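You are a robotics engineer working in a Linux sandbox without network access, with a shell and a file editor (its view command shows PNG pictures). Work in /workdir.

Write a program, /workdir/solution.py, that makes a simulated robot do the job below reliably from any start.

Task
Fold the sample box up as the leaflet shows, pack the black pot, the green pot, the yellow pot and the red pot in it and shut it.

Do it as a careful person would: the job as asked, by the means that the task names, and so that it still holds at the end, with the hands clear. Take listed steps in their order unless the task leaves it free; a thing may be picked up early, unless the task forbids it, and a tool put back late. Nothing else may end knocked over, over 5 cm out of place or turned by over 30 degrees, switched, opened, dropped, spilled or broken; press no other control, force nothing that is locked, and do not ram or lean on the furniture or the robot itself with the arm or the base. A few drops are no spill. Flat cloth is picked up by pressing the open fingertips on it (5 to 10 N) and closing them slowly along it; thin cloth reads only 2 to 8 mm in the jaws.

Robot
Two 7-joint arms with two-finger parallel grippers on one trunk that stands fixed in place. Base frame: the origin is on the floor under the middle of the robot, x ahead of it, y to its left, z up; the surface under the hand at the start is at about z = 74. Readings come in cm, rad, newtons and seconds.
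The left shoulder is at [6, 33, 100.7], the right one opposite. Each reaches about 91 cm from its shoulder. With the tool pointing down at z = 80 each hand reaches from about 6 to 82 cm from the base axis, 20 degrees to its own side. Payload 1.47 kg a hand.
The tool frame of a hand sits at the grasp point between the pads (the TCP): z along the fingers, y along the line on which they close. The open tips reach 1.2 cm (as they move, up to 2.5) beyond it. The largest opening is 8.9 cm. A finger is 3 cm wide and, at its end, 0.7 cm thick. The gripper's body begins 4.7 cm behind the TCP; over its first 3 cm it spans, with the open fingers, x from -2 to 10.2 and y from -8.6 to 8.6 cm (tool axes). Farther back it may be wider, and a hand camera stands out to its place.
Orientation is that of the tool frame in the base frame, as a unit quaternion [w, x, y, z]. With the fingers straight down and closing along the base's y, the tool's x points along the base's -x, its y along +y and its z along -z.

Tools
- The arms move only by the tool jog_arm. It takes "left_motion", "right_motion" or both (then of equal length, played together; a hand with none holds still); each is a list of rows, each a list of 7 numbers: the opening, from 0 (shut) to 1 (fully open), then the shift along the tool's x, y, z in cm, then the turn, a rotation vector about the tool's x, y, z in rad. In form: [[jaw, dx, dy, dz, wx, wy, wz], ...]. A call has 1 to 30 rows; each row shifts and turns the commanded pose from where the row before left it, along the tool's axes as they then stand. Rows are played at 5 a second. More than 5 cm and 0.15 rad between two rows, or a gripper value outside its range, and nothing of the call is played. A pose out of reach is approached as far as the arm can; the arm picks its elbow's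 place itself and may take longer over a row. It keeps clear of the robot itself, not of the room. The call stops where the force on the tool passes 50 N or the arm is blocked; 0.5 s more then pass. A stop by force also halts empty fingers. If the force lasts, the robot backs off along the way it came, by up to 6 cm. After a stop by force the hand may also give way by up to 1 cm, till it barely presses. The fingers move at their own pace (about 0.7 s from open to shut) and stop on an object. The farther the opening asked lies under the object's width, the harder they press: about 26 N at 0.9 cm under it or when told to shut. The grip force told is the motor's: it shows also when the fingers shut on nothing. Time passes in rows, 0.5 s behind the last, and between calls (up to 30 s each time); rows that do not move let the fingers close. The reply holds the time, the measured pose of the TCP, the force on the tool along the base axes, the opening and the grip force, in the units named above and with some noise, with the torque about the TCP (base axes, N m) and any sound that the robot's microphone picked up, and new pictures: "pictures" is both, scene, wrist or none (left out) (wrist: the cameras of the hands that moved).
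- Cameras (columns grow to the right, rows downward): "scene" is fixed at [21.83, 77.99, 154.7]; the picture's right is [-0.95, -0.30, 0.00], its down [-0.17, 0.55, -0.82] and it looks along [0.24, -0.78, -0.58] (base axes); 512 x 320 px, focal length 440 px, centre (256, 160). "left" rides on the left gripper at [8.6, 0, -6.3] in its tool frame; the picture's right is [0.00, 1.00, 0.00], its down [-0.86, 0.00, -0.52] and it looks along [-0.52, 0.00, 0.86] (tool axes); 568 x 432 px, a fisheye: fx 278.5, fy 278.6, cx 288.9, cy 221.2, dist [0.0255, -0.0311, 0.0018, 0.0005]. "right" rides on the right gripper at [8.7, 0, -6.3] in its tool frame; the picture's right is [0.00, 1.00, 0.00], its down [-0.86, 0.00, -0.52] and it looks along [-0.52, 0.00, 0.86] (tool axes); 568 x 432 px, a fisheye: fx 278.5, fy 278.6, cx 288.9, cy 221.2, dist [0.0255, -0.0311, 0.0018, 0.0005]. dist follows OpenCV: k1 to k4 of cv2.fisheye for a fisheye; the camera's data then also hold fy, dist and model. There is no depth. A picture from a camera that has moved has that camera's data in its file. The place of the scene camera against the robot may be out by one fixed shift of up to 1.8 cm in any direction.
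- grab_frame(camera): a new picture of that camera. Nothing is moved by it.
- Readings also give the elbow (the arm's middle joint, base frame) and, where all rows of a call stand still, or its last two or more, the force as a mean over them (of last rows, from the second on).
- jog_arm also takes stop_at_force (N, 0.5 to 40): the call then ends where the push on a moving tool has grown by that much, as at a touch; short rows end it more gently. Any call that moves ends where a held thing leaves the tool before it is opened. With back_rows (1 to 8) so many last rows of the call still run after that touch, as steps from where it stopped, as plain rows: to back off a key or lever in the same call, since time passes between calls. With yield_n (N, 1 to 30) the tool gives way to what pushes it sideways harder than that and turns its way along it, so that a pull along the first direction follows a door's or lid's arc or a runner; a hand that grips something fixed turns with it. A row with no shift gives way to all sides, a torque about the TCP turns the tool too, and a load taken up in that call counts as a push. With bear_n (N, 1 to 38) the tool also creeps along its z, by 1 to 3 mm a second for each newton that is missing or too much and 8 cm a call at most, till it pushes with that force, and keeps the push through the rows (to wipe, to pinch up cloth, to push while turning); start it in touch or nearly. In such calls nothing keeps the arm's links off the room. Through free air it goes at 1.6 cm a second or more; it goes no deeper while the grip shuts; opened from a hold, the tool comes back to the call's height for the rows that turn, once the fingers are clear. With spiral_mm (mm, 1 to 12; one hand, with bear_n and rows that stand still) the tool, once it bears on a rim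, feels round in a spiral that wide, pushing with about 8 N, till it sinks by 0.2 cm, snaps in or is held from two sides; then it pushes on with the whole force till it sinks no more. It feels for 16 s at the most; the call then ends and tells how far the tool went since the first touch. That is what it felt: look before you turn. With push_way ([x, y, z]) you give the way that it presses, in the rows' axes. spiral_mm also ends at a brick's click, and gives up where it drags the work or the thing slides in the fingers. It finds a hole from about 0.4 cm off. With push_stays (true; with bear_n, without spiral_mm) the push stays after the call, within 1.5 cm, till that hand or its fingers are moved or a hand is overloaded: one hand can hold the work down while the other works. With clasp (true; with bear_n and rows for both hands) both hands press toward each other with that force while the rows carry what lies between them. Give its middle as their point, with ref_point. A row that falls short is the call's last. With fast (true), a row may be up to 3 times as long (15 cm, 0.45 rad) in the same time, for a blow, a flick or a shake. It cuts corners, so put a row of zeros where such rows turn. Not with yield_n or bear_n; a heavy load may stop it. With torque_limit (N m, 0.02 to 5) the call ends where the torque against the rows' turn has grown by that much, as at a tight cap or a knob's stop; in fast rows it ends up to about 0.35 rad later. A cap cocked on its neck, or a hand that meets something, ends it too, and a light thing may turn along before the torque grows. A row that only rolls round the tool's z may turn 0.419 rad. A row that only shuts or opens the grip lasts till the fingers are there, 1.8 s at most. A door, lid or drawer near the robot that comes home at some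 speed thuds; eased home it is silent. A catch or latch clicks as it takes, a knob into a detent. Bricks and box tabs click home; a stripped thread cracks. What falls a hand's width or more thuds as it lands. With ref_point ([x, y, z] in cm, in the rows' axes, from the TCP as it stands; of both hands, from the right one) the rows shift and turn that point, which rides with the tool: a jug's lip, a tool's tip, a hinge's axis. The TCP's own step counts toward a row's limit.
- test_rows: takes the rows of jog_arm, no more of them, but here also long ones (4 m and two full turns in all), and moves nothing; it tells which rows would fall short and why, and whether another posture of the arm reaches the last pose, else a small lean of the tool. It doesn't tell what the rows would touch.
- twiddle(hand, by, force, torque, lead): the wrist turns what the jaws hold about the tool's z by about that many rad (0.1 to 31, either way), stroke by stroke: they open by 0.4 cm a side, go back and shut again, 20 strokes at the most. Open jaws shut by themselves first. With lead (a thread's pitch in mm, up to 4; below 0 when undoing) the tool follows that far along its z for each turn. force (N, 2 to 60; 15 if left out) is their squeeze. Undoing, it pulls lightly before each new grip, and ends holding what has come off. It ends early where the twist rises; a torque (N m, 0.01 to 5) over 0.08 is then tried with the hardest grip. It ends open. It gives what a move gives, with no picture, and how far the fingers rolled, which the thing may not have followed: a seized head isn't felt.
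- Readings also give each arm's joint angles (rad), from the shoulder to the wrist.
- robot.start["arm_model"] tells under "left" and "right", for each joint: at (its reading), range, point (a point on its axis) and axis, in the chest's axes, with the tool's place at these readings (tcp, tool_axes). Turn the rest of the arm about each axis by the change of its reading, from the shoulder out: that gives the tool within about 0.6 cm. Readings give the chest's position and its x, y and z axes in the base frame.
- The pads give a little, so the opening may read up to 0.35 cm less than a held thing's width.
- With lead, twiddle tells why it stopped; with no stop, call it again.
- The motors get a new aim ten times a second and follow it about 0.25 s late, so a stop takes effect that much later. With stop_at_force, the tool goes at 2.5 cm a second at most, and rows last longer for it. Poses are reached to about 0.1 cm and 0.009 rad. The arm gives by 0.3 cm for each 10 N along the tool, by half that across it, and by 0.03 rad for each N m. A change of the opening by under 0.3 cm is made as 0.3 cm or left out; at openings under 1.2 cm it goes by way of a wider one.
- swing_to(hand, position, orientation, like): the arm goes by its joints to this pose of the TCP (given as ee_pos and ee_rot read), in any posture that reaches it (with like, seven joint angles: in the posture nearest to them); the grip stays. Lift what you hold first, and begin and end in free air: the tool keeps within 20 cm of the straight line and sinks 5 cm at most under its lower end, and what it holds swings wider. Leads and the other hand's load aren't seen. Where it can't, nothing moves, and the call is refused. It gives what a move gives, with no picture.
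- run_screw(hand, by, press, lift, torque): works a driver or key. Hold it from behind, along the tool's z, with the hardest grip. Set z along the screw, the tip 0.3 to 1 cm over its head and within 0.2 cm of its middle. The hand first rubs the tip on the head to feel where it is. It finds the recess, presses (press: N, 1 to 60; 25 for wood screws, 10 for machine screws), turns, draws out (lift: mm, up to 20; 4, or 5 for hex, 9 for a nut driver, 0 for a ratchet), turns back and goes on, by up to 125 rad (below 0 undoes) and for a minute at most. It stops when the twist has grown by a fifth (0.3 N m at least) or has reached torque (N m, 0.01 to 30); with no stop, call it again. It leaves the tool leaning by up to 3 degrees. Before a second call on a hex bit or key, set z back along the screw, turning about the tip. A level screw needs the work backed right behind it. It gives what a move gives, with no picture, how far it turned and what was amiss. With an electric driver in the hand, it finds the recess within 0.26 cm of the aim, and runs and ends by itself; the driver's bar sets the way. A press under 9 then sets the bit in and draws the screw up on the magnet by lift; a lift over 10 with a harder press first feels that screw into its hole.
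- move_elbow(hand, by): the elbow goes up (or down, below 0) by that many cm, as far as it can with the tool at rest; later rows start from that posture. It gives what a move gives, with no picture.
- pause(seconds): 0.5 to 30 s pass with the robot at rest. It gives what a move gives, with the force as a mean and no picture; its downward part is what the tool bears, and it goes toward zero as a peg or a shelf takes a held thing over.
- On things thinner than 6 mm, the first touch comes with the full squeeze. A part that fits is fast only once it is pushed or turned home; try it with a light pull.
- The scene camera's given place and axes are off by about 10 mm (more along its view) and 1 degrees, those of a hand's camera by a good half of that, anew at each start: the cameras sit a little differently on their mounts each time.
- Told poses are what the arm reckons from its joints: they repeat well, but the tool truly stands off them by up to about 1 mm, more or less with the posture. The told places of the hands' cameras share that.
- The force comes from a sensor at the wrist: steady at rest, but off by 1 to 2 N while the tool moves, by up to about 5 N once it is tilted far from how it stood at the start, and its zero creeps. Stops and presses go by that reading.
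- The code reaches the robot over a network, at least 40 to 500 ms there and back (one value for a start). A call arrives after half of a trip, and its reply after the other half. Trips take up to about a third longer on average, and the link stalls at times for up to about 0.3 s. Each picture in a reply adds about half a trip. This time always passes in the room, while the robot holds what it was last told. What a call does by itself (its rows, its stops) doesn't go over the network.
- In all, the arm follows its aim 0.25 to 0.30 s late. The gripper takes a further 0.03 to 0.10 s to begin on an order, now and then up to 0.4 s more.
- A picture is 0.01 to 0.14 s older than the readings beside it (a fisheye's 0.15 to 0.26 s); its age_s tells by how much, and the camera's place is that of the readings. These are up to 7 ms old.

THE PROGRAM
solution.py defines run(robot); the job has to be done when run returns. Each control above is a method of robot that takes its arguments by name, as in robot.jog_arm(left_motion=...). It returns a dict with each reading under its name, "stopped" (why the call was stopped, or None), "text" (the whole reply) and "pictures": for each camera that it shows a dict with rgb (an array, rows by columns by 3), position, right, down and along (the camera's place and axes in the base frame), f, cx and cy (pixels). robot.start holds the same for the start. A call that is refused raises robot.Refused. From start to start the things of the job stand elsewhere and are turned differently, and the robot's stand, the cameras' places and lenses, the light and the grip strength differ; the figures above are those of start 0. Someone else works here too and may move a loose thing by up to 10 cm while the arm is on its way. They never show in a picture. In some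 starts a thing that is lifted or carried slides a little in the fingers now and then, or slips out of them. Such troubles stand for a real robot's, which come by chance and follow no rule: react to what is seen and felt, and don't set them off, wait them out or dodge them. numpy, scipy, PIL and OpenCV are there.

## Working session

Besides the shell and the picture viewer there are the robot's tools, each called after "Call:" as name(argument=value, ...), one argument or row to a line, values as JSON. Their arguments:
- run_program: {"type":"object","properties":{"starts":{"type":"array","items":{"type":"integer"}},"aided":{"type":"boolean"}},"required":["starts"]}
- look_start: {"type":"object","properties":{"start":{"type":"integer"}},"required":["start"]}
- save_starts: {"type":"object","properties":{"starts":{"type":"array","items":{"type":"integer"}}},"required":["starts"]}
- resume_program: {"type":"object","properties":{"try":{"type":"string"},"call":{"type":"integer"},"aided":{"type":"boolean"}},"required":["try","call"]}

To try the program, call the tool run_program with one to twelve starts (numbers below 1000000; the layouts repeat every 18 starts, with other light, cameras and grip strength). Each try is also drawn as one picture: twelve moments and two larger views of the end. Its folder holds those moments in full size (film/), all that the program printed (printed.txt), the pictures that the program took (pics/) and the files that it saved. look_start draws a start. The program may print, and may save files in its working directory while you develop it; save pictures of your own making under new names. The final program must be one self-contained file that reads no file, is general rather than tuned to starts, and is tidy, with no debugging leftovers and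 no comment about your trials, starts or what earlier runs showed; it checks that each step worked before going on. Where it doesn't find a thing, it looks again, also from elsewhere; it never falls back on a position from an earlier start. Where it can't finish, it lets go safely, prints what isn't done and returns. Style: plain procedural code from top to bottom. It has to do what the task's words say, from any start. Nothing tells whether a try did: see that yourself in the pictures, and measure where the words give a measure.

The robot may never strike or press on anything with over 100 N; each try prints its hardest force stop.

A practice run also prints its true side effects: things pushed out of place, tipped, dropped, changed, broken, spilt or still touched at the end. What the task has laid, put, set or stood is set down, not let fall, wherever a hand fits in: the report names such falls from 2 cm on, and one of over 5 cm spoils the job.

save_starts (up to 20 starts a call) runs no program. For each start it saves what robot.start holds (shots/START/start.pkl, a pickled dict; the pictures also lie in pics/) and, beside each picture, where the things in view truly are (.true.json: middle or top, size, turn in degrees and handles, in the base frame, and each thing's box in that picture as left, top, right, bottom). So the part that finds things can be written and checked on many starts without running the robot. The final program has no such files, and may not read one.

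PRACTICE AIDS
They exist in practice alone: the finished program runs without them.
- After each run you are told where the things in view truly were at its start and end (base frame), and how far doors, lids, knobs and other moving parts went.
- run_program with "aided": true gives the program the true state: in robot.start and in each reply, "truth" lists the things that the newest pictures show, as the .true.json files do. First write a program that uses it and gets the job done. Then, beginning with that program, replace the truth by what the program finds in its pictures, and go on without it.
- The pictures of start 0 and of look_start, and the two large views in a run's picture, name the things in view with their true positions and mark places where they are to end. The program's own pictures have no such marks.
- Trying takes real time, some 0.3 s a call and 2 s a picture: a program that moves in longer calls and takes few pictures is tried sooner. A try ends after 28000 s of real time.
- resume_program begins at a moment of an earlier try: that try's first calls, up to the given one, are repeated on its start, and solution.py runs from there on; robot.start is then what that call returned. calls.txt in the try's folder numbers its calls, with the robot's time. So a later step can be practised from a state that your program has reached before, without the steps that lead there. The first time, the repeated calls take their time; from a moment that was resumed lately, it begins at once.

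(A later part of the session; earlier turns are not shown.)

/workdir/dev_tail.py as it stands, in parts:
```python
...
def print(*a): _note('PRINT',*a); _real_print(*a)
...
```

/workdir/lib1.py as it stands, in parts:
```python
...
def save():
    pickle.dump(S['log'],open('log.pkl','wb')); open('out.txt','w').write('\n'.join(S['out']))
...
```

View /tmp/m1.png

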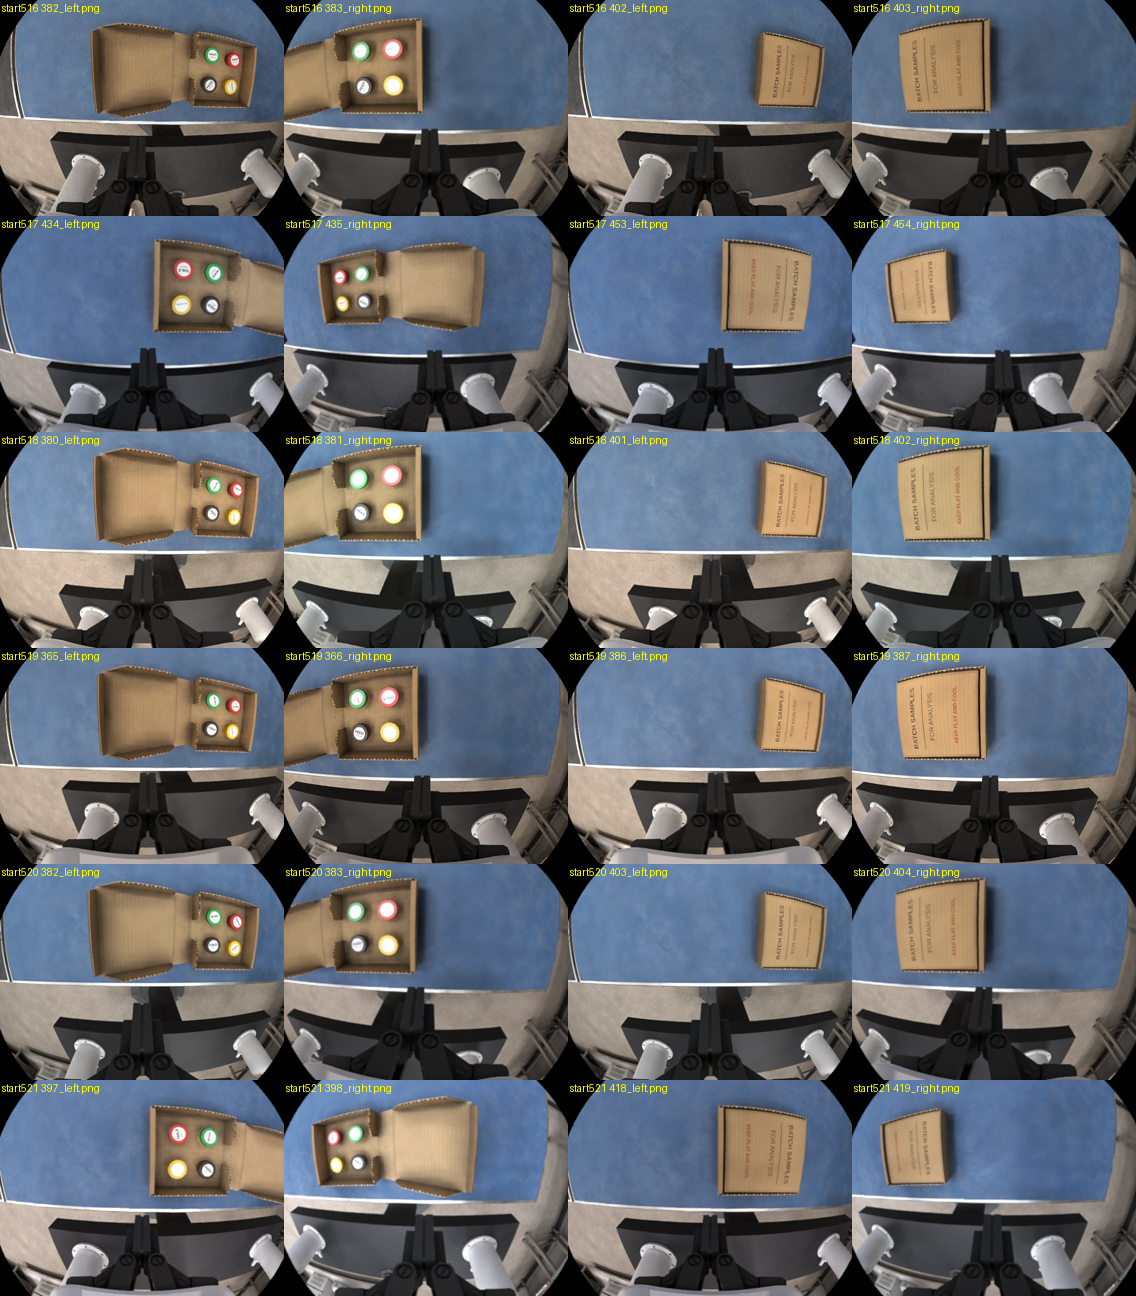

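View /tmp/m2.png

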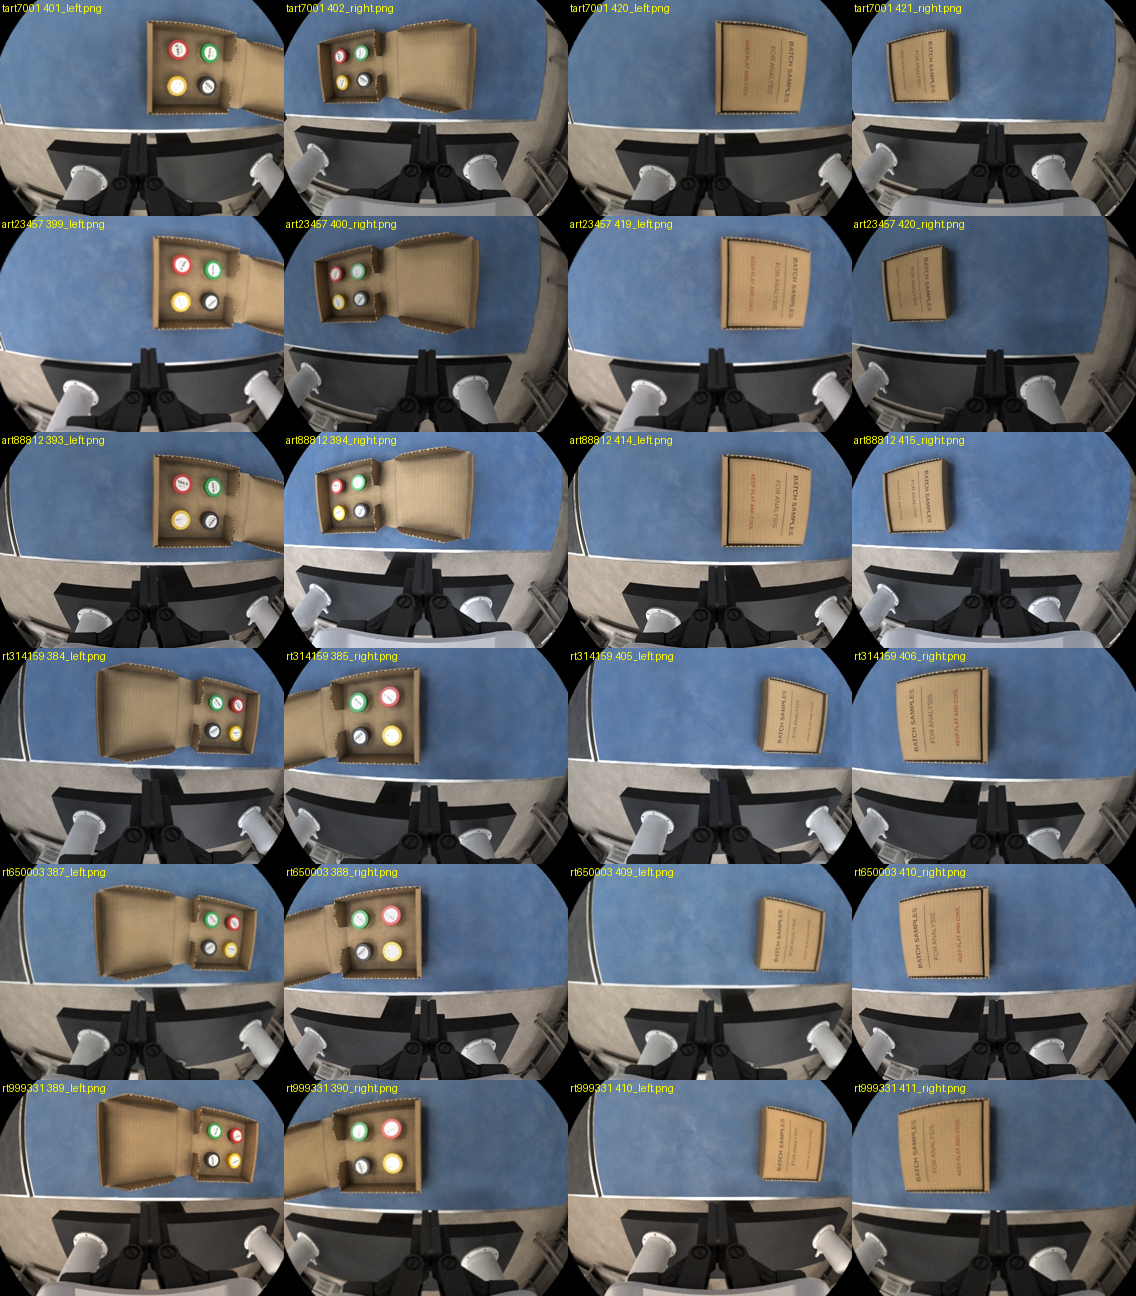

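View /workdir/runs/084_start517/film.png

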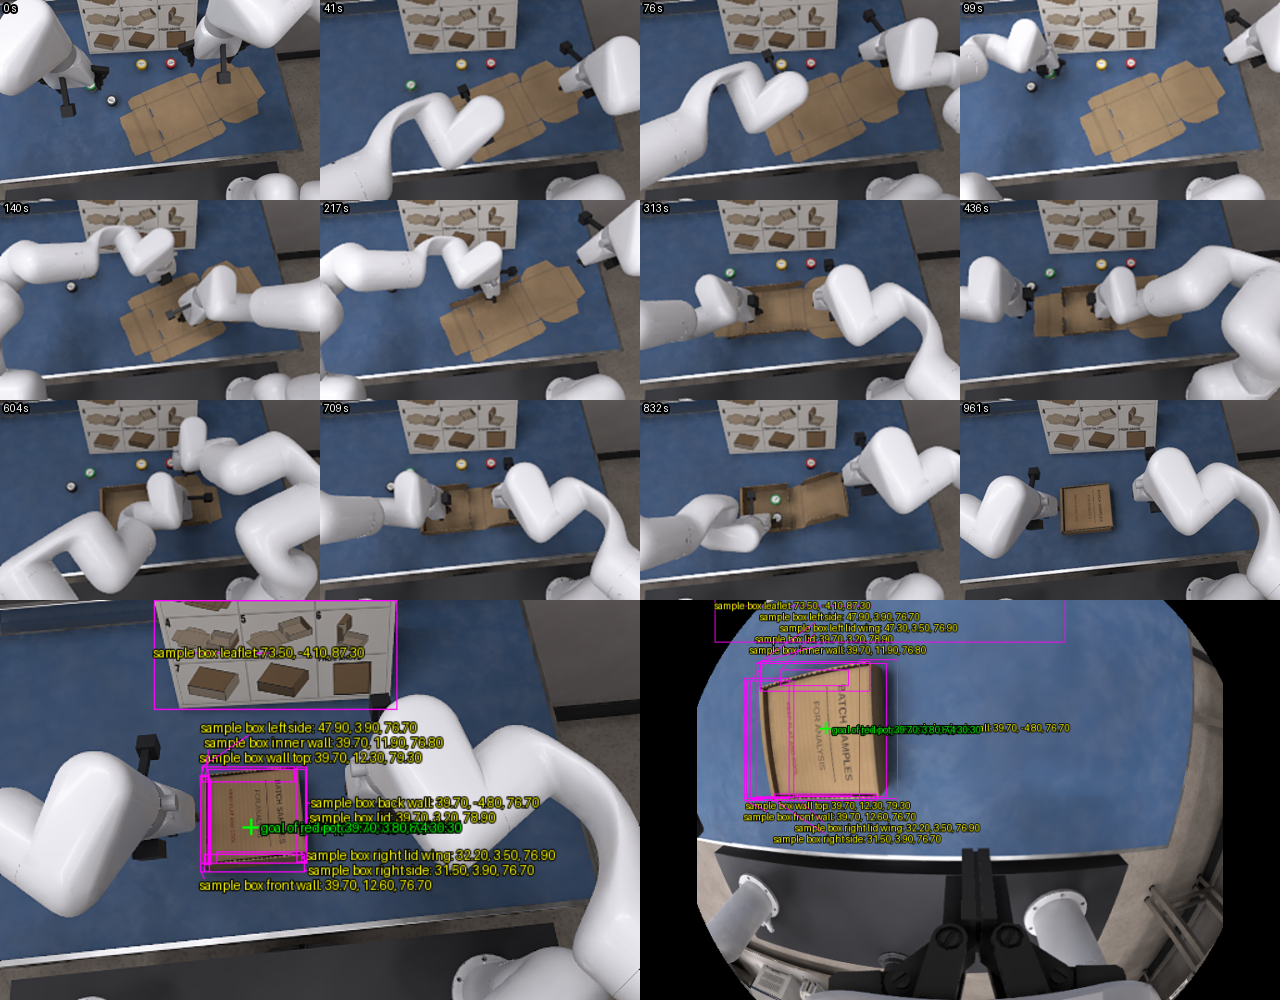

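```bash
cd /workdir; grep -n "^def " solution.py | head -120; sed -n '/^def fold_side/,/^def /p' solution.py; sed -n '/^def take_pot/,/^def /p' solution.py; grep -n "not caught" solution.py
```

```text
43:def sin(angle):
47:def cos(angle):
51:def turn(vector):
55:def need(condition, complaint):
62:def mirrored(half):
87:def patch(x0, x1, y0, y1):
96:def box_frame(place=None):
102:def to_box(points, place=None):
107:def to_base(points, place=None):
112:def folded(place, angles):
124:def faces(place, angles):
130:def rim_points():
149:def reading(hand, name):
153:def tool_pose(hand):
158:def take_stock(hand):
163:def finger_reach(opening):
168:def tip(hand):
173:def force(hand):
177:def from_shoulder(hand, point):
182:def stretch(hand, *points):
186:def give(hand, load):
200:def stance(camera=0.0, x=0.0, y=0.0):
205:def pose(point, axes, opening=0.0, offset=(0, 0, 0), place=None):
211:def touching(point, axes, way=-Z):
217:def shifted(hand, shift=(0, 0, 0), opening=None):
222:def play(paths, step=4.0, dwell=0, **options):
251:def move(paths, **options):
258:def squeeze(paths, **options):
270:def travel(paths, **options):
289:def swing(hand, aim, posture=POSTURE):
295:def straighten(hand, posture=POSTURE, slack=0.7):
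304:def wait(seconds):
314:def new_view(name, picture):
326:def snap(*names):
330:def camera_pose(view, mounts=None):
336:def pixels(view, points):
349:def sample(view, layer, points):
354:def from_above(view, layer, height=0.0):
359:def card_or_table(view, height=0.0):
365:def on_table(points, eye):
371:def cells(points):
375:def value_at(chart, points):
381:def silhouette(view, outlines, fine=1):
391:def ring(inner, outer):
397:def disc(radius):
401:def search_box(views, yaws):
422:def choose_folds(views, choices):
433:def rim_in_base(place, angles, chosen, offset):
439:def find_edges(view, span):
471:def fit_box(views, loose=(), calibrate=False):
510:def find_table(views):
518:def mean_over(chart, shape):
522:def find_pots(views):
551:def arm(end):
556:def lid_is_up():
560:def stand_off():
569:def go_to_lookouts(x, lean, spread, place=None):
586:def unsettled():
595:def locate(views, doubtful=()):
616:def look(doubtful=()):
623:def look_for_pots():
638:def feel_table():
648:def survey_views(x, y, z, camera, lean):
654:def survey():
679:def come_down(targets):
686:def press(hand, point, axes, load, idle):
698:def hold_down(holder, x, y, axes, others, load=25.0):
705:def hold_floor(end):
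710:def feel_edge(hand, crease, out, width, axes):
743:def lift_edge(hand, crease, out, width, axes):
765:def push_up(hand, crease, out, width, axes):
773:def on_back(hand, crease, out, radius, angle, axes, load=0.0):
779:def fold_panel(name, end, holding, stance_at, lift_y, push_y, beyond, seconds):
802:def fold_inward(name, side, end, middle, aside, beyond, seconds):
811:def fold_side(side):
820:def fold_wing(side):
824:def fold_flap():
829:def square_side(hand, side, y, axes):
837:def fold_ears(end):
860:def on_inner_wall(wall, top, total, reach):
868:def front_stands_at(*angles):
872:def at_front(hand, y, z, load=(0, 0, 0)):
876:def raise_front(hand):
895:def astride_front(total):
908:def roll_front(hand):
921:def pinch_front(hand):
933:def lock_front(hand, helper):
951:def fold_front():
963:def behind_lid(angle):
968:def lid_slope():
972:def get_behind_lid(hand):
982:def raise_lid():
1008:def on_lid(angle, reach, lean=15.0, wall=90.0):
1016:def before_box(y, z, lean=10.0):
1020:def bring_lid_over(hand, helper):
1043:def tuck_flap(hand, helper):
1055:def shut_lid():
1077:def outlines(names=PANELS):
1081:def gap(point, polygons):
1086:def pot_stance(bearing, lean):
1090:def at_pot(spot, height, axes, opening):
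1096:def pot_hand(colour, target):
1101:def choose_grip(colour, hand, target):
1121:def pick_pot(colour, target):
1145:def carry(hand, path):
1150:def set_down(hand):
1162:def packed(pot):
1167:def pack_pot(colour):
1181:def pack_pots():
1191:def standing_sides():
1195:def room_needed(goal):
1201:def in_the_way(goal):
1207:def put_aside(colour, goal):
1222:def slide_box(goal):
1238:def best_distance():
1243:def well_placed():
1249:def make_room():
1266:def let_go():
1279:def attempt(step, *arguments):
1290:def work(goals, step, *arguments):
def fold_side(side):
    """The front hand folds and the lid hand holds, unless the place to hold lies too far for it."""
    name = f"{SIDES[side]} side"
    again = now["angles"][name] > 75
    end = LID if side < 0 and stretch(arm(LID), to_base(7 * X)) > 69 else FRONT
    fold_inward(name, side, end, 0, 6, 149 if again else 147, 30 if again else 20)
    now["angles"][name] = 87.0


def fold_wing(side):
996:    need(reading(hand, "grip_width") > 0.1, "the flap was not caught")
1140:    need(3.4 < reading(hand, "grip_width") < 4.4, f"the {colour} pot was not caught")
1229:    need(reading(hand, "grip_width") > 0.1, "the side was not caught")
```

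```bash
cd /workdir; sed -n 70,125p runs/084_start517/calls.txt | tr '\n' ';'; echo; ls runs/084_start517/pics | grep png | head -50 | tr '\n' ' '; for s in 083_start504 083_start512 084_start516 084_start520; do echo; echo $s; ls runs/$s/pics | grep png | tr '\n' ' '; done
```

```text
70 119.3 s jog_arm;71 121.2 s jog_arm;72 125.2 s jog_arm;73 126.1 s swing_to;74 126.2 s grab_frame;75 126.4 s grab_frame;76 129.5 s jog_arm;77 130.4 s swing_to;78 130.5 s grab_frame;79 130.7 s grab_frame;80 133.2 s jog_arm;81 136.6 s jog_arm;82 140.5 s jog_arm;83 142.8 s jog_arm;84 145.2 s jog_arm;85 147.9 s jog_arm;86 149.8 s jog_arm;87 151.9 s jog_arm;88 153.3 s jog_arm;89 159.6 s jog_arm;90 161.7 s jog_arm;91 166.1 s jog_arm;92 169.8 s jog_arm;93 190.4 s pause;94 192.1 s jog_arm;95 196.7 s jog_arm;96 198.5 s swing_to;97 199.4 s swing_to;98 199.6 s grab_frame;99 199.8 s grab_frame;100 203.1 s jog_arm;101 205.1 s swing_to;102 206.0 s swing_to;103 206.2 s grab_frame;104 206.4 s grab_frame;105 209.1 s jog_arm;106 213.4 s jog_arm;107 217.1 s jog_arm;108 218.9 s jog_arm;109 223.6 s jog_arm;110 225.5 s jog_arm;111 230.6 s jog_arm;112 232.7 s swing_to;113 232.8 s grab_frame;114 233.0 s grab_frame;115 236.2 s jog_arm;116 238.5 s jog_arm;117 239.7 s jog_arm;118 243.6 s jog_arm;119 246.3 s jog_arm;120 247.9 s jog_arm;121 249.4 s jog_arm;122 251.9 s jog_arm;123 254.6 s jog_arm;124 256.4 s jog_arm;125 258.5 s jog_arm;
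000_left.png 000_right.png 000_scene.png 009_left.png 010_right.png 013_left.png 014_right.png 024_left.png 025_right.png 029_left.png 030_right.png 034_left.png 035_right.png 040_left.png 058_left.png 059_right.png 063_left.png 081_left.png 082_right.png 094_left.png 095_right.png 098_left.png 099_right.png 124_left.png 125_right.png 130_left.png 131_right.png 142_left.png 143_right.png 167_left.png 168_right.png 190_left.png 191_right.png 213_left.png 214_right.png 271_left.png 272_right.png 294_left.png 295_right.png 317_left.png 318_right.png 338_left.png 339_right.png 358_left.png 359_right.png 361_left.png 362_right.png 365_left.png 377_left.png 378_right.png 
083_start504
000_left.png 000_right.png 000_scene.png 009_left.png 010_right.png 013_left.png 014_right.png 023_left.png 024_right.png 027_left.png 028_right.png 032_left.png 033_right.png 037_right.png 047_left.png 048_right.png 073_left.png 074_right.png 077_left.png 078_right.png 091_left.png 092_right.png 115_left.png 116_right.png 140_left.png 141_right.png 163_left.png 164_right.png 216_left.png 217_right.png 240_left.png 241_right.png 266_left.png 267_right.png 287_left.png 288_right.png 308_left.png 309_right.png 311_left.png 312_right.png 316_right.png 330_left.png 331_right.png 334_left.png 347_left.png 348_right.png 351_left.png 364_left.png 365_right.png 368_right.png 381_left.png 382_right.png 384_left.png 385_right.png 406_left.png 407_right.png 
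083_start512
000_left.png 000_right.png 000_scene.png 009_left.png 010_right.png 013_left.png 014_right.png 021_left.png 022_right.png 025_left.png 026_right.png 028_left.png 029_right.png 033_right.png 048_left.png 049_right.png 078_left.png 079_right.png 081_left.png 082_right.png 092_left.png 093_right.png 118_left.png 119_right.png 143_left.png 144_right.png 168_left.png 169_right.png 227_left.png 228_right.png 259_left.png 260_right.png 281_left.png 282_right.png 304_left.png 305_right.png 323_left.png 324_right.png 326_left.png 327_right.png 330_left.png 344_left.png 345_right.png 348_left.png 357_left.png 358_right.png 361_left.png 373_left.png 374_right.png 378_left.png 391_left.png 392_right.png 395_right.png 407_left.png 408_right.png 410_left.png 411_right.png 432_left.png 433_right.png 
084_start516
000_left.png 000_right.png 000_scene.png 009_left.png 010_right.png 013_left.png 014_right.png 022_left.png 023_right.png 026_left.png 027_right.png 029_left.png 030_right.png 057_left.png 058_right.png 061_left.png 062_right.png 073_left.png 074_right.png 098_left.png 099_right.png 121_left.png 122_right.png 145_left.png 146_right.png 201_left.png 202_right.png 224_left.png 225_right.png 250_left.png 251_right.png 272_left.png 273_right.png 292_left.png 293_right.png 296_left.png 297_right.png 300_left.png 313_left.png 314_right.png 318_left.png 326_left.png 327_right.png 330_left.png 344_left.png 345_right.png 349_right.png 363_left.png 364_right.png 367_right.png 379_left.png 380_right.png 382_left.png 383_right.png 402_left.png 403_right.png 
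084_start520
000_left.png 000_right.png 000_scene.png 009_left.png 010_right.png 013_left.png 014_right.png 022_left.png 023_right.png 026_left.png 027_right.png 029_left.png 030_right.png 057_left.png 058_right.png 062_left.png 063_right.png 075_left.png 076_right.png 104_left.png 105_right.png 129_left.png 130_right.png 152_left.png 153_right.png 206_left.png 207_right.png 228_left.png 229_right.png 251_left.png 252_right.png 273_left.png 274_right.png 293_left.png 294_right.png 296_left.png 297_right.png 300_left.png 309_left.png 310_right.png 313_left.png 328_left.png 329_right.png 332_left.png 344_left.png 345_right.png 348_right.png 360_left.png 361_right.png 366_right.png 379_left.png 380_right.png 382_left.png 383_right.png 403_left.png 404_right.png 
```

```bash
cd /workdir; sed -n 1,45p solution.py; sed -n 180,305p solution.py; sed -n 676,822p solution.py; sed -n 1118,1182p solution.py
```

```text
"""Fold the sample box, pack the four pots in it and shut it.

Lengths are in cm and angles in degrees. Most places are given in the box
frame: its origin is on the table under the middle of the box's floor, y points
to the lid and x away from the robot (so it is a mirrored frame when the lid
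lies to the robot's right). The "lid hand" is the one on the lid's side, the
"front hand" is the other.
"""
from contextlib import suppress
from itertools import product

import cv2
import numpy as np
from scipy.optimize import least_squares
from scipy.spatial.transform import Rotation

X, Y, Z = np.eye(3)
HANDS = ("left", "right")
LID, FRONT = 1, -1
SIDES = {-1: "near", 1: "far"}
ENDS = {FRONT: "front", LID: "back"}
FRONT_PANELS = ("front wall", "wall top", "inner wall")
COLOURS = ("black", "green", "yellow", "red")

CARD = 0.3
POT_HEIGHT = 2.5
POT_WIDTH = 4.0
SLOTS = np.array([[-3.5, 3.6, CARD], [3.5, 3.6, CARD], [-3.5, -3.1, CARD], [3.5, -3.1, CARD]])

FULL_OPENING = 8.89
POSTURE = [0.2, 0.1, 0.4, 2.0, 0.0, 1.0, 0.6]
ELBOW_OUT = [-0.8, 0.6, 0.9, 1.9, 0.0, 1.0, 0.6]
JOINT_GIVE = np.array([0.4, 1.1, 1.3, 1.1, 3.0, 1.7, 8.0]) * 1e-5
EVEN_GIVE = 0.025
EDGE_PUSH = 19.0
HOLD_PUSH = 38.0
NEAREST_BOX = 39.0
AHEAD = (45.0, 0.0, 0.0)

now = {}


def sin(angle):
    return np.sin(np.radians(angle))



def stretch(hand, *points):
    return max(np.linalg.norm(from_shoulder(hand, point)) for point in points)


def give(hand, load):
    """How far the fingertips yield to a force on them, in the arm's present posture."""
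    model = now["arm model"][hand]
    axes, origin = np.eye(3), np.array(now["reply"]["chest position"], float)
    levers = []
    for point, axis, zero, angle in zip(
            np.array(model["point"]), np.array(model["axis"]), model["at"], reading(hand, "joint angles")):
        levers.append(np.cross(axes @ axis, to_base(tip(hand)) - (axes @ point + origin)))
        joint = turn(np.degrees(angle - zero) * axis)
        axes, origin = axes @ joint, origin + axes @ (point - joint @ point)
    jacobian = np.array(levers) @ box_frame()[1]
    return jacobian.T @ (JOINT_GIVE * (jacobian @ load)) + EVEN_GIVE * load


def stance(camera=0.0, x=0.0, y=0.0):
    """Tool axes: fingers down, the camera at that bearing, the wrist leaning so far toward x and y."""
    return turn([-y, x, 0]) @ turn(camera * Z) @ np.diag([1.0, -1.0, -1.0])


def pose(point, axes, opening=0.0, offset=(0, 0, 0), place=None):
    """The aim that puts the fingertips, or a point at that offset from them, at a point."""
    position = np.array(point, float) - axes @ (np.array(offset, float) + finger_reach(opening) * Z)
    return to_base(position, place), box_frame(place)[1] @ axes @ np.diag([1, now["mirror"], 1]), opening


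def touching(point, axes, way=-Z):
    """The aim that puts the corner of the shut fingertips that leads along a way at a point."""
    lead = np.clip(20 * (way @ axes), -1, 1)
    return pose(point, axes, offset=lead * [1.5, 0.45, 0])


def shifted(hand, shift=(0, 0, 0), opening=None):
    position, axes, old = now["aim"][hand]
    return position + box_frame()[1] @ np.array(shift, float), axes, old if opening is None else opening


def play(paths, step=4.0, dwell=0, **options):
    """Move each hand through its list of aims, all in step; give the reason of a stop, if any."""
    count = max(len(path) for path in paths.values()) + dwell
    rows = {hand: [] for hand in paths}
    for i in range(count):
        legs = {}
        for hand, path in paths.items():
            start, axes, _ = now["aim"][hand]
            end, end_axes, opening = now["aim"][hand] = path[min(i, len(path) - 1)]
            legs[hand] = (axes, end - start, Rotation.from_matrix(axes.T @ end_axes).as_rotvec(), opening)
        parts = max(max(1, np.linalg.norm(shift) / step, np.linalg.norm(twist) / 0.14)
                    for _, shift, twist, _ in legs.values())
        parts = int(np.ceil(parts - 1e-6))
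        for hand, (axes, shift, twist, opening) in legs.items():
            for _ in range(parts):
                row = [np.clip(opening / FULL_OPENING, 0, 1), *(shift @ axes / parts), *(twist / parts)]
                rows[hand].append([float(value) for value in row])
                axes = axes @ Rotation.from_rotvec(twist / parts).as_matrix()
    for first in range(0, max(len(each) for each in rows.values()), 30):
        motions = {f"{hand}_motion": rows[hand][first:first + 30] for hand in paths}
        reply = now["reply"] = now["robot"].jog_arm(**motions, **options)
        now["clicks"] += reply["text"].count("click")
        if reply["stopped"]:
            for hand in HANDS:
                take_stock(hand)
            return reply["stopped"]
    return None


def move(paths, **options):
    """A move that has to run to its end."""
    stop = play(paths, **options)
    need(not stop, f"a move was stopped ({stop})")
    need("out of reach" not in now["reply"]["text"], "a pose was out of reach")


def squeeze(paths, **options):
    """A move in which springy card may come loose between the fingers, or jolt the resting hand, without harm."""
    ends = {hand: paths.get(hand, [now["aim"][hand]])[-1:] for hand in HANDS}
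    for _ in range(4):
        stop = play(paths, **options)
        if not stop:
            return
        need("held thing" in stop or not any(f"{hand} hand" in stop for hand in paths), f"a move was stopped ({stop})")
        paths, options = ends, {**options, "step": 0.5}
    need(False, "the card kept slipping between the fingers")


def travel(paths, **options):
    """A move that ends in free air, where any miss can be measured and made up."""
    for _ in range(3):
        stop = play(paths, dwell=2, **options)
        need(not stop, f"a move was stopped ({stop})")
        missed = {}
        for hand, path in paths.items():
            position, axes = tool_pose(hand)
            twist = Rotation.from_matrix(axes.T @ path[-1][1]).magnitude()
            if np.linalg.norm(position - path[-1][0]) > 0.2 or twist > 0.015:
                take_stock(hand)
                missed[hand] = path[-1:]
        paths = missed
        if not paths:
            return
    need(all(np.linalg.norm(tool_pose(hand)[0] - path[-1][0]) < 0.6 for hand, path in paths.items()),
         "a pose was out of reach")


def swing(hand, aim, posture=POSTURE):
    x, y, z, w = Rotation.from_matrix(aim[1]).as_quat().tolist()
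    now["reply"] = now["robot"].swing_to(hand=hand, position=aim[0].tolist(), orientation=[w, x, y, z], like=posture)
    take_stock(hand)


def straighten(hand, posture=POSTURE, slack=0.7):
    """Bring an arm whose elbow has wandered back to a posture; the hand ends where it is."""
    if np.abs(np.subtract(reading(hand, "joint angles"), posture))[[0, 2, 4]].max() > slack:
        try:
            swing(hand, now["aim"][hand], posture)
        except now["robot"].Refused:
            pass


def wait(seconds):
    now["reply"] = now["robot"].pause(seconds=seconds)

# ------------------------------------------------------------------- folding

def come_down(targets):
    """Take each hand to over its aim, then down to it, feeling for anything in the way."""
    for hand, (position, axes, opening) in targets.items():
        travel({hand: [(position + max(0.0, now["table"] + 11.5 - position[2]) * Z, axes, opening)]})
    move({hand: [aim] for hand, aim in targets.items()}, step=0.5, dwell=1, stop_at_force=8)


def press(hand, point, axes, load, idle):
    """Press the shut fingertips on a point, step by step up to a load, and leave them so."""
    depth = 0.5 * load
    for _ in range(5):
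        move({hand: [touching(point - give(hand, depth * Z), axes)]}, step=0.35, dwell=2)
        short = load - (force(hand)[2] - idle)
        if short < 4:
            return
        depth += 0.75 * min(short, 0.6 * load)
    need(short < load / 2, "the card was not felt under the fingers")


def hold_down(holder, x, y, axes, others, load=25.0):
    """Pin the card to the table at (x, y) while the other hand comes down to its aim."""
    point = np.array([x, y, CARD])
    come_down({**others, holder: touching(point + 1.2 * Z, axes)})
    press(holder, point, axes, load, force(holder)[2])


def hold_floor(end):
    """Pin the floor with the hand of that end, leaning out of the other hand's way."""
    hold_down(arm(end), 0, 4 * end, stance(90 * end, 0, 20 * end), {}, 30)


def feel_edge(hand, crease, out, width, axes):
    """Find a flat panel's edge from just off the table, then slide the fingertips down it to the table.

    Gives the crease's place as the fingertips find it, and the force that is read in free air.
    """
    def at(reach, height, load=0 * Z):
        return touching(crease + reach * out + height * Z - give(hand, load), axes, -out)

    descent = [at(width - 1.5, height) for height in (1.0, 0.7, 0.5, 0.35)]
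    move({hand: descent + [at(width - 1.5, CARD, load * Z) for load in (3, 6)]}, step=1, dwell=2)
    top, reach = tip(hand)[2], width
    wanted = level = top - 0.15 - 0.03 * out[0]
    for _ in range(6):
        move({hand: [shifted(hand, out + Z), at(width + 0.7, top + 0.6)]
              + [at(width + 0.7, level + above) for above in (0.45, 0.25, 0.1, 0)]}, step=1, dwell=2)
        if abs(tip(hand)[2] - wanted) > 0.06:
            level += wanted - tip(hand)[2]
            move({hand: [at(width + 0.7, level)]}, dwell=2)
        idle = force(hand)
        move({hand: [at(reach + 0.2, level)] + [at(reach - 0.2, level, load * out) for load in (0, 3, 6)]},
             step=0.5, dwell=2)
        miss, push = (tip(hand) - crease) @ out - 1.5 - width, force(hand) - idle
        stuck_on_table, over_the_edge = miss > 0.4, push[2] > max(2, push @ out)
        if not stuck_on_table and not over_the_edge:
            if push @ out > 3:
                move({hand: [at(width + miss, level - down, out) for down in (0, 0, 0.08, 0.16, 0.22)]}, dwell=2)
                return crease + miss * out + tip(hand)[2] * Z, idle
            reach = max(reach - 0.2, width - 0.4)
        change = 0.06 if stuck_on_table or wanted < top - 0.26 else -0.05
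        wanted, level = wanted + change, level + change
    need(False, "the panel's edge was not felt")


def lift_edge(hand, crease, out, width, axes):
    """Raise a flat panel: press against its edge and carry the edge up round the crease by friction."""
    def at(reach, height, load=0 * Z):
        return touching(felt + reach * out + height * Z - give(hand, load), axes, -out)

    for _ in range(3):
        felt, idle = feel_edge(hand, crease, out, width, axes)
        move({hand: [at(width, 0, 12 * out), at(width, 0, EDGE_PUSH * out)]}, dwell=2)
        extra = give(hand, np.clip(EDGE_PUSH - (force(hand) - idle) @ out, -6, 10) * out) @ out
        arc = []
        for a in (0, 0, *range(2, 36, 2), *range(36, 55, 3)):
            along, back = cos(a) * out + sin(a) * Z, sin(a) * out - cos(a) * Z
            load = np.interp(a, [0, 25, 54], [EDGE_PUSH, 16.5, 7]) * along + min(4, a / 4) * back
            arc.append(at(width * cos(a) - extra * (1 - a / 54), width * sin(a) - min(0.3, a / 30), load))
        move({hand: arc}, dwell=2)
        raised = (force(hand) - idle) @ out > 1.5
        move({hand: [at(reach, width * sin(54) - 0.6) for reach in (0.8 * width, width + 0.5)]}, step=1.5)
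        if raised:
            return
    need(False, "the panel's edge slipped off the fingers")


def push_up(hand, crease, out, width, axes):
    """From under a raised panel's edge, push it nearly upright."""
    start = [touching(crease + (width + 0.5) * out + height * Z, axes, -out) for height in (3, 0.7, 0.7)]
    arc = [touching(crease + width * cos(a) * out + max(0.7, width * sin(a) - 1.4) * Z - give(hand, 5 * out),
                    axes, -out) for a in np.linspace(22, 80, 11)]
    move({hand: start + arc}, step=1.5)


def on_back(hand, crease, out, radius, angle, axes, load=0.0):
    """The aim that puts the fingertips on the back of a panel that stands at an angle."""
    along, back = cos(angle) * out + sin(angle) * Z, sin(angle) * out - cos(angle) * Z
    return touching(crease + CARD / 2 * (Z + back) + radius * along - give(hand, load * back), axes, -back)


def fold_panel(name, end, holding, stance_at, lift_y, push_y, beyond, seconds):
    """Fold a panel so far beyond its place that it springs back to it, while the other hand holds the card."""
    hand = arm(end)
    _, distance, out, outline = PANELS[name]
    width = (np.array(outline) @ out[:2]).max() - distance
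    lifted, pushed, radius = distance * out + lift_y * Y, distance * out + push_y * Y, 0.71 * width
    if now["angles"][name] < 14:
        start = touching(lifted + (width - 1.5) * out + 2.2 * Z, stance_at(0), -out)
        hold_down(arm(-end), *holding, {hand: start}, HOLD_PUSH)
        lift_edge(hand, lifted, out, width, stance_at(0))
        now["angles"][name] = 24.0
    else:
        start = touching(pushed + (width + 0.7) * out + 3 * Z, stance_at(80), -out)
        hold_down(arm(-end), *holding, {hand: start}, HOLD_PUSH)
    push_up(hand, pushed, out, width, stance_at(80))
    arc = np.linspace(90, beyond, 13)
    loads = 5 + 0.3 * np.maximum(arc - 130, 0) * name.endswith("side")
    move({hand: [on_back(hand, pushed, out, radius, a, stance_at(a), load) for a, load in zip(arc, loads)]}, dwell=2)
    now["angles"][name] = 0.64 * (beyond - 17)
    wait(seconds)
    move({hand: [on_back(hand, pushed, out, radius, a, stance_at(a)) for a in np.arange(beyond - 20, 55, -20)]})


def fold_inward(name, side, end, middle, aside, beyond, seconds):
    """Fold a near or far panel; the two hands keep to their own sides of its middle."""
    def stance_at(angle):
        return stance(0, np.interp(angle, [0, 80, 120], [0, 8 * (side < 0), 10 * side]), 17 * end * (angle > 0))

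    x, axes = (7, stance(0, 10, -20 * end)) if side < 0 else (-3, stance(90 * end, 0, -21 * end))
    fold_panel(name, end, (x, middle - 2 * end, axes), stance_at, middle, middle + aside * end, beyond, seconds)


def fold_side(side):
    """The front hand folds and the lid hand holds, unless the place to hold lies too far for it."""
    name = f"{SIDES[side]} side"
    again = now["angles"][name] > 75
    end = LID if side < 0 and stretch(arm(LID), to_base(7 * X)) > 69 else FRONT
    fold_inward(name, side, end, 0, 6, 149 if again else 147, 30 if again else 20)
    now["angles"][name] = 87.0


def fold_wing(side):
    fold_inward(f"{SIDES[side]} wing", side, LID, 23, 3.5, 164 if side < 0 else 162, 3)

    return best[1], lean


def pick_pot(colour, target):
    """Look at a pot from close above and grip it for the way to a target; give the hand and how it stands."""
    hand = pot_hand(colour, target)
    end = LID if hand == arm(LID) else FRONT
    travel({arm(-end): [pose([-2, -24 * end + 4, 24], stance(0, -10))]})
    for _ in range(3):
        bearing, lean = choose_grip(colour, hand, target)
        spot, axes = to_box(now["pots"][colour]), pot_stance(bearing, lean)
        high = max(9.0, tip(hand)[2] - 0.7)
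        travel({hand: [at_pot(spot, high, axes, 6.0), at_pot(spot, 9, axes, 6.0)]})
        seen = find_pots(snap(hand))
        need(colour in seen, f"the {colour} pot was not where it had been")
        now["pots"].update(seen)
        if np.linalg.norm(to_box(seen[colour]) - spot) < 0.8:
            break
    spot = to_box(now["pots"][colour])
    move({hand: [at_pot(spot, 3, axes, 6.0)]}, step=2, dwell=1)
    move({hand: [at_pot(spot, 0, axes, 6.0)]}, step=0.5, dwell=1, stop_at_force=6)
    move({hand: [shifted(hand, opening=2.9)]}, dwell=3)
    need(3.4 < reading(hand, "grip_width") < 4.4, f"the {colour} pot was not caught")
    now["holding"] = hand
    return hand, spot, bearing, lean


def carry(hand, path):
    move({hand: path}, step=2.5, dwell=1)
    need(reading(hand, "grip_width") > 3.4, "the pot slipped out of the fingers")


def set_down(hand):
    """Lower the held pot until it stands, and let it go."""
    idle = force(hand)[2]
    play({hand: [shifted(hand, (1.3 - tip(hand)[2]) * Z)]}, step=0.4, dwell=2, stop_at_force=5)
    for _ in range(30):
        if force(hand)[2] - idle < 2 and tip(hand)[2] > 0:
            play({hand: [shifted(hand, -0.2 * Z)]}, dwell=2)
    play({hand: [shifted(hand, opening=4.9)]}, dwell=3)
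    now["holding"] = None
    play({hand: [shifted(hand, 8 * Z)]}, step=2)


def packed(pot):
    x, y, _ = to_box(pot)
    return abs(x) < 6.2 and abs(y) < 6.2


def pack_pot(colour):
    """Carry a pot low over the table, clear of the lid, and over the far side into a free corner."""
    inside = [to_box(pot) for pot in now["pots"].values() if packed(pot)]
    slot = max(SLOTS, key=lambda slot: min([np.linalg.norm(slot - pot) for pot in inside] + [5]))
    beside = np.array([17, slot[1], 0])
    hand, spot, bearing, lean = pick_pot(colour, to_base(beside))
    taken, axes = pot_stance(bearing, lean), pot_stance(0, lean)
    lane = max(spot[0], beside[0] - 0.12 * lean)
    carry(hand, [at_pot(spot, 3.2, taken, 2.9), at_pot([lane, spot[1]], 3.2, taken, 2.9),
                 at_pot(beside, 3.2, axes, 2.9), at_pot(beside - 3 * X, 6.6, axes, 2.9)])
    carry(hand, [at_pot(slot, 6.6, axes, 2.9), at_pot(slot, 5.5, axes, 2.9)])
    set_down(hand)


def pack_pots():
    for _ in range(3 * len(COLOURS)):
```

```bash
cd /workdir; cat > /tmp/m3.py <<'EOF'
from PIL import Image, ImageDraw
sets=[('083_start504',['033_right','037_right','048_right']),('083_start512',['344_left','348_left','357_left']),('084_start516',['313_left','318_left','326_left']),('084_start520',['296_left','300_left','309_left'])]
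W,H=426,324
im=Image.new('RGB',(W*3,H*4));dr=ImageDraw.Draw(im)
for i,(d,ps) in enumerate(sets):
    for j,p in enumerate(ps):
        im.paste(Image.open(f'runs/{d}/pics/{p}.png').convert('RGB').resize((W,H)),(j*W,i*H))
        dr.text((j*W+2,i*H+2),d+' '+p,fill=(255,255,0))
im.save('/tmp/m3.png')
EOF
python3 /tmp/m3.py
```

```text
(no output)
```

View /tmp/m3.png

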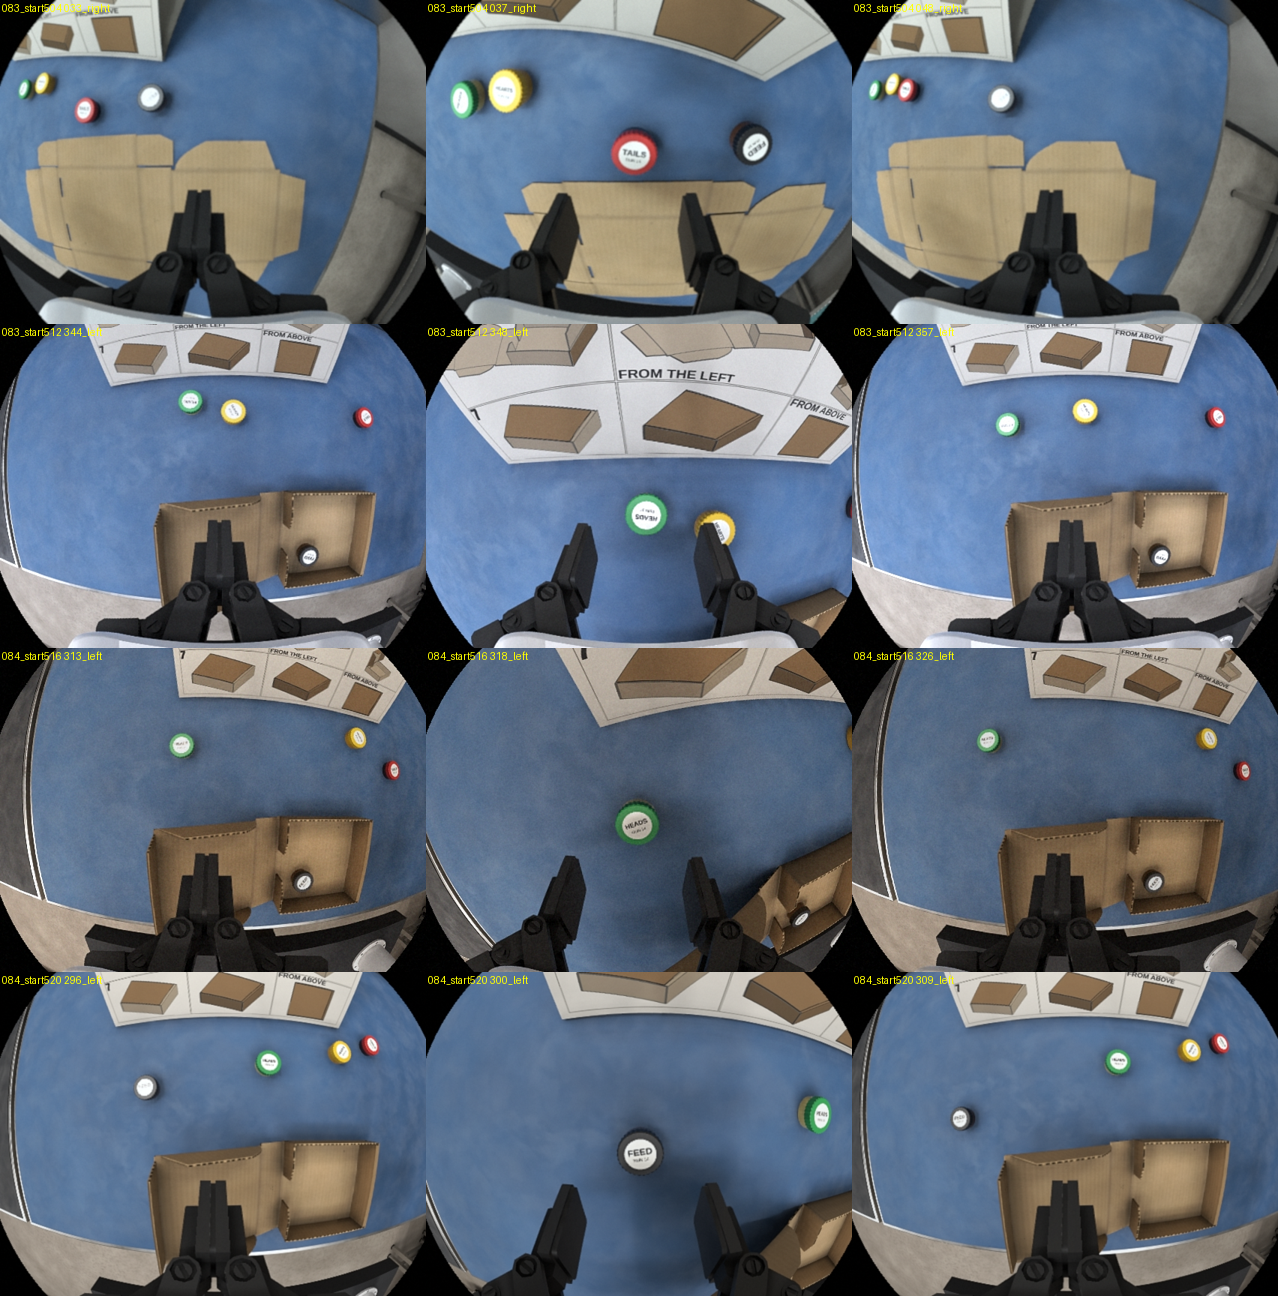

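```bash
cd /workdir; cp solution.py final_solution.py; cat > solution.py <<'EOF'
def run(robot):
    s = robot.start
    print(s["stopped"])
    for k in ("left_ee_pos", "left_force", "right_ee_pos", "right_force", "right_moment", "right_joint angles"):
        print(k, s.get(k))
EOF
```

```text
(no output)
```

Call:
resume_program(
  try="084_start517",
  call=69,
)

```text
start 517: the program ran to its end; ended at 118 s after 0 calls; force stops 1, the hardest at 51 N; side effects: sb box is still touched; picture: runs/085_start517/film.png
truly, at the start (base frame, cm): sample box middle [36.3, -13.9, 74.1], turned -162.0 degrees; black pot middle [43.8, 9.2, 75.2], turned 62.0 degrees; sample box inside top [36.4, -14.0, 74.3], turned -162.0 degrees; green pot middle [50.7, 16.6, 75.2], turned 127.0 degrees; yellow pot middle [57.4, -2.9, 75.2], turned -96.0 degrees; red pot middle [56.7, -14.2, 75.2], turned 106.0 degrees; sample box back wall middle [39.9, -24.5, 74.1], turned to -0.0 degrees (shut 90.0, open 0.0); sample box left back ear middle [50.0, -21.1, 74.1], turned to 0.0 degrees (shut 90.0, open 0.0); sample box inner wall middle [31.0, 2.2, 74.1], turned to -0.0 degrees (shut 90.0, open 0.0); sample box left front ear middle [42.9, 0.2, 74.1], turned to -0.0 degrees (shut 90.0, open 0.0); sample box wall top middle [31.9, -0.5, 74.1], turned to -0.0 degrees (shut 90.0, open 0.0); sample box left side middle [46.5, -10.5, 74.1], turned to -0.0 degrees (shut 90.0, open 0.0); sample box right back ear middle [29.7, -27.8, 74.1], turned to 0.0 degrees (shut 90.0, open 0.0); sample box lid middle [43.3, -34.7, 74.1], turned to 0.0 degrees (shut 90.0, open 0.0); sample box front wall middle [32.8, -3.2, 74.1], turned to -0.0 degrees (shut 90.0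, open 0.0); sample box right side middle [26.2, -17.2, 74.1], turned to -0.0 degrees (shut 90.0, open 0.0)
truly, at the end (base frame, cm): sample box middle [36.3, -13.9, 74.1], turned -162.0 degrees; black pot middle [50.9, 24.1, 75.2], turned 62.0 degrees; sample box inside top [36.4, -14.0, 74.3], turned -162.0 degrees; green pot middle [55.8, 17.0, 75.2], turned 127.0 degrees; yellow pot middle [57.4, -2.9, 75.2], turned -96.0 degrees; red pot middle [56.7, -14.2, 75.2], turned 106.0 degrees; sample box left side middle [46.5, -10.5, 74.2], turned to 0.1 degrees (shut 90.0, open 0.0); sample box right side middle [26.2, -17.2, 74.2], turned to 0.1 degrees (shut 90.0, open 0.0); sample box back wall middle [39.9, -24.5, 74.2], turned to 0.1 degrees (shut 90.0, open 0.0); sample box left back ear middle [50.0, -21.1, 74.2], turned to 0.1 degrees (shut 90.0, open 0.0); sample box left front ear middle [42.9, 0.2, 74.2], turned to 0.0 degrees (shut 90.0, open 0.0); sample box right back ear middle [29.7, -27.8, 74.2], turned to 0.1 degrees (shut 90.0, open 0.0); sample box front wall middle [32.8, -3.2, 74.2], turned to 0.0 degrees (shut 90.0, open 0.0); sample box right front ear middle [22.6, -6.6, 74.2], turned to 0.0 degrees (shut 90.0, open 0.0); sample box wall top middle [31.9, -0.5, 74.2], turned to -0.0 degrees (shut 90.0, open 0.0); sample box inner wall middle [31.0, 2.2, 74.2], turned to -0.0 degrees (shut 90.0, open 0.0)
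truly, parts that move: sample box back wall turns from 90 (shut) to 0 (open) degrees: -0 at the start, -0 to 0.1 on the way, 0.1 at the end; sample box left back ear turns from 90 (shut) to 0 (open) degrees: 0 at the start, 0 to 0.1 on the way, 0.1 at the end; sample box inner wall turns from 90 (shut) to 0 (open) degrees: -0 at the start, -0 to -0 on the way, -0 at the end; sample box left front ear turns from 90 (shut) to 0 (open) degrees: -0 at the start, -0 to -0 on the way, 0 at the end; sample box wall top turns from 90 (shut) to 0 (open) degrees: -0 at the start, -0 to -0 on the way, -0 at the end; sample box left side turns from 90 (shut) to 0 (open) degrees: -0 at the start, -0 to 0.1 on the way, 0.1 at the end; sample box right back ear turns from 90 (shut) to 0 (open) degrees: 0 at the start, 0 to 0.1 on the way, 0.1 at the end; sample box lid turns from 90 (shut) to 0 (open) degrees: 0 at the start, 0 to 0 on the way, -0 at the end
stopped in row 8 (right hand): the force on the tool passed its limit at 51 N (the readings are from after the stop); the commanded pose is now the measured one
left_ee_pos [48.97, -9.67, 78.59]
left_force [0.2, -0.7, 0.3]
right_ee_pos [34.1, -16.23, 77.09]
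right_force [-1.2, -0.9, 4.5]
right_moment [-0.07, -0.02, 0.0]
right_joint angles [1.902, -0.162, -1.532, 2.758, 0.487, 0.429, -1.969]
```

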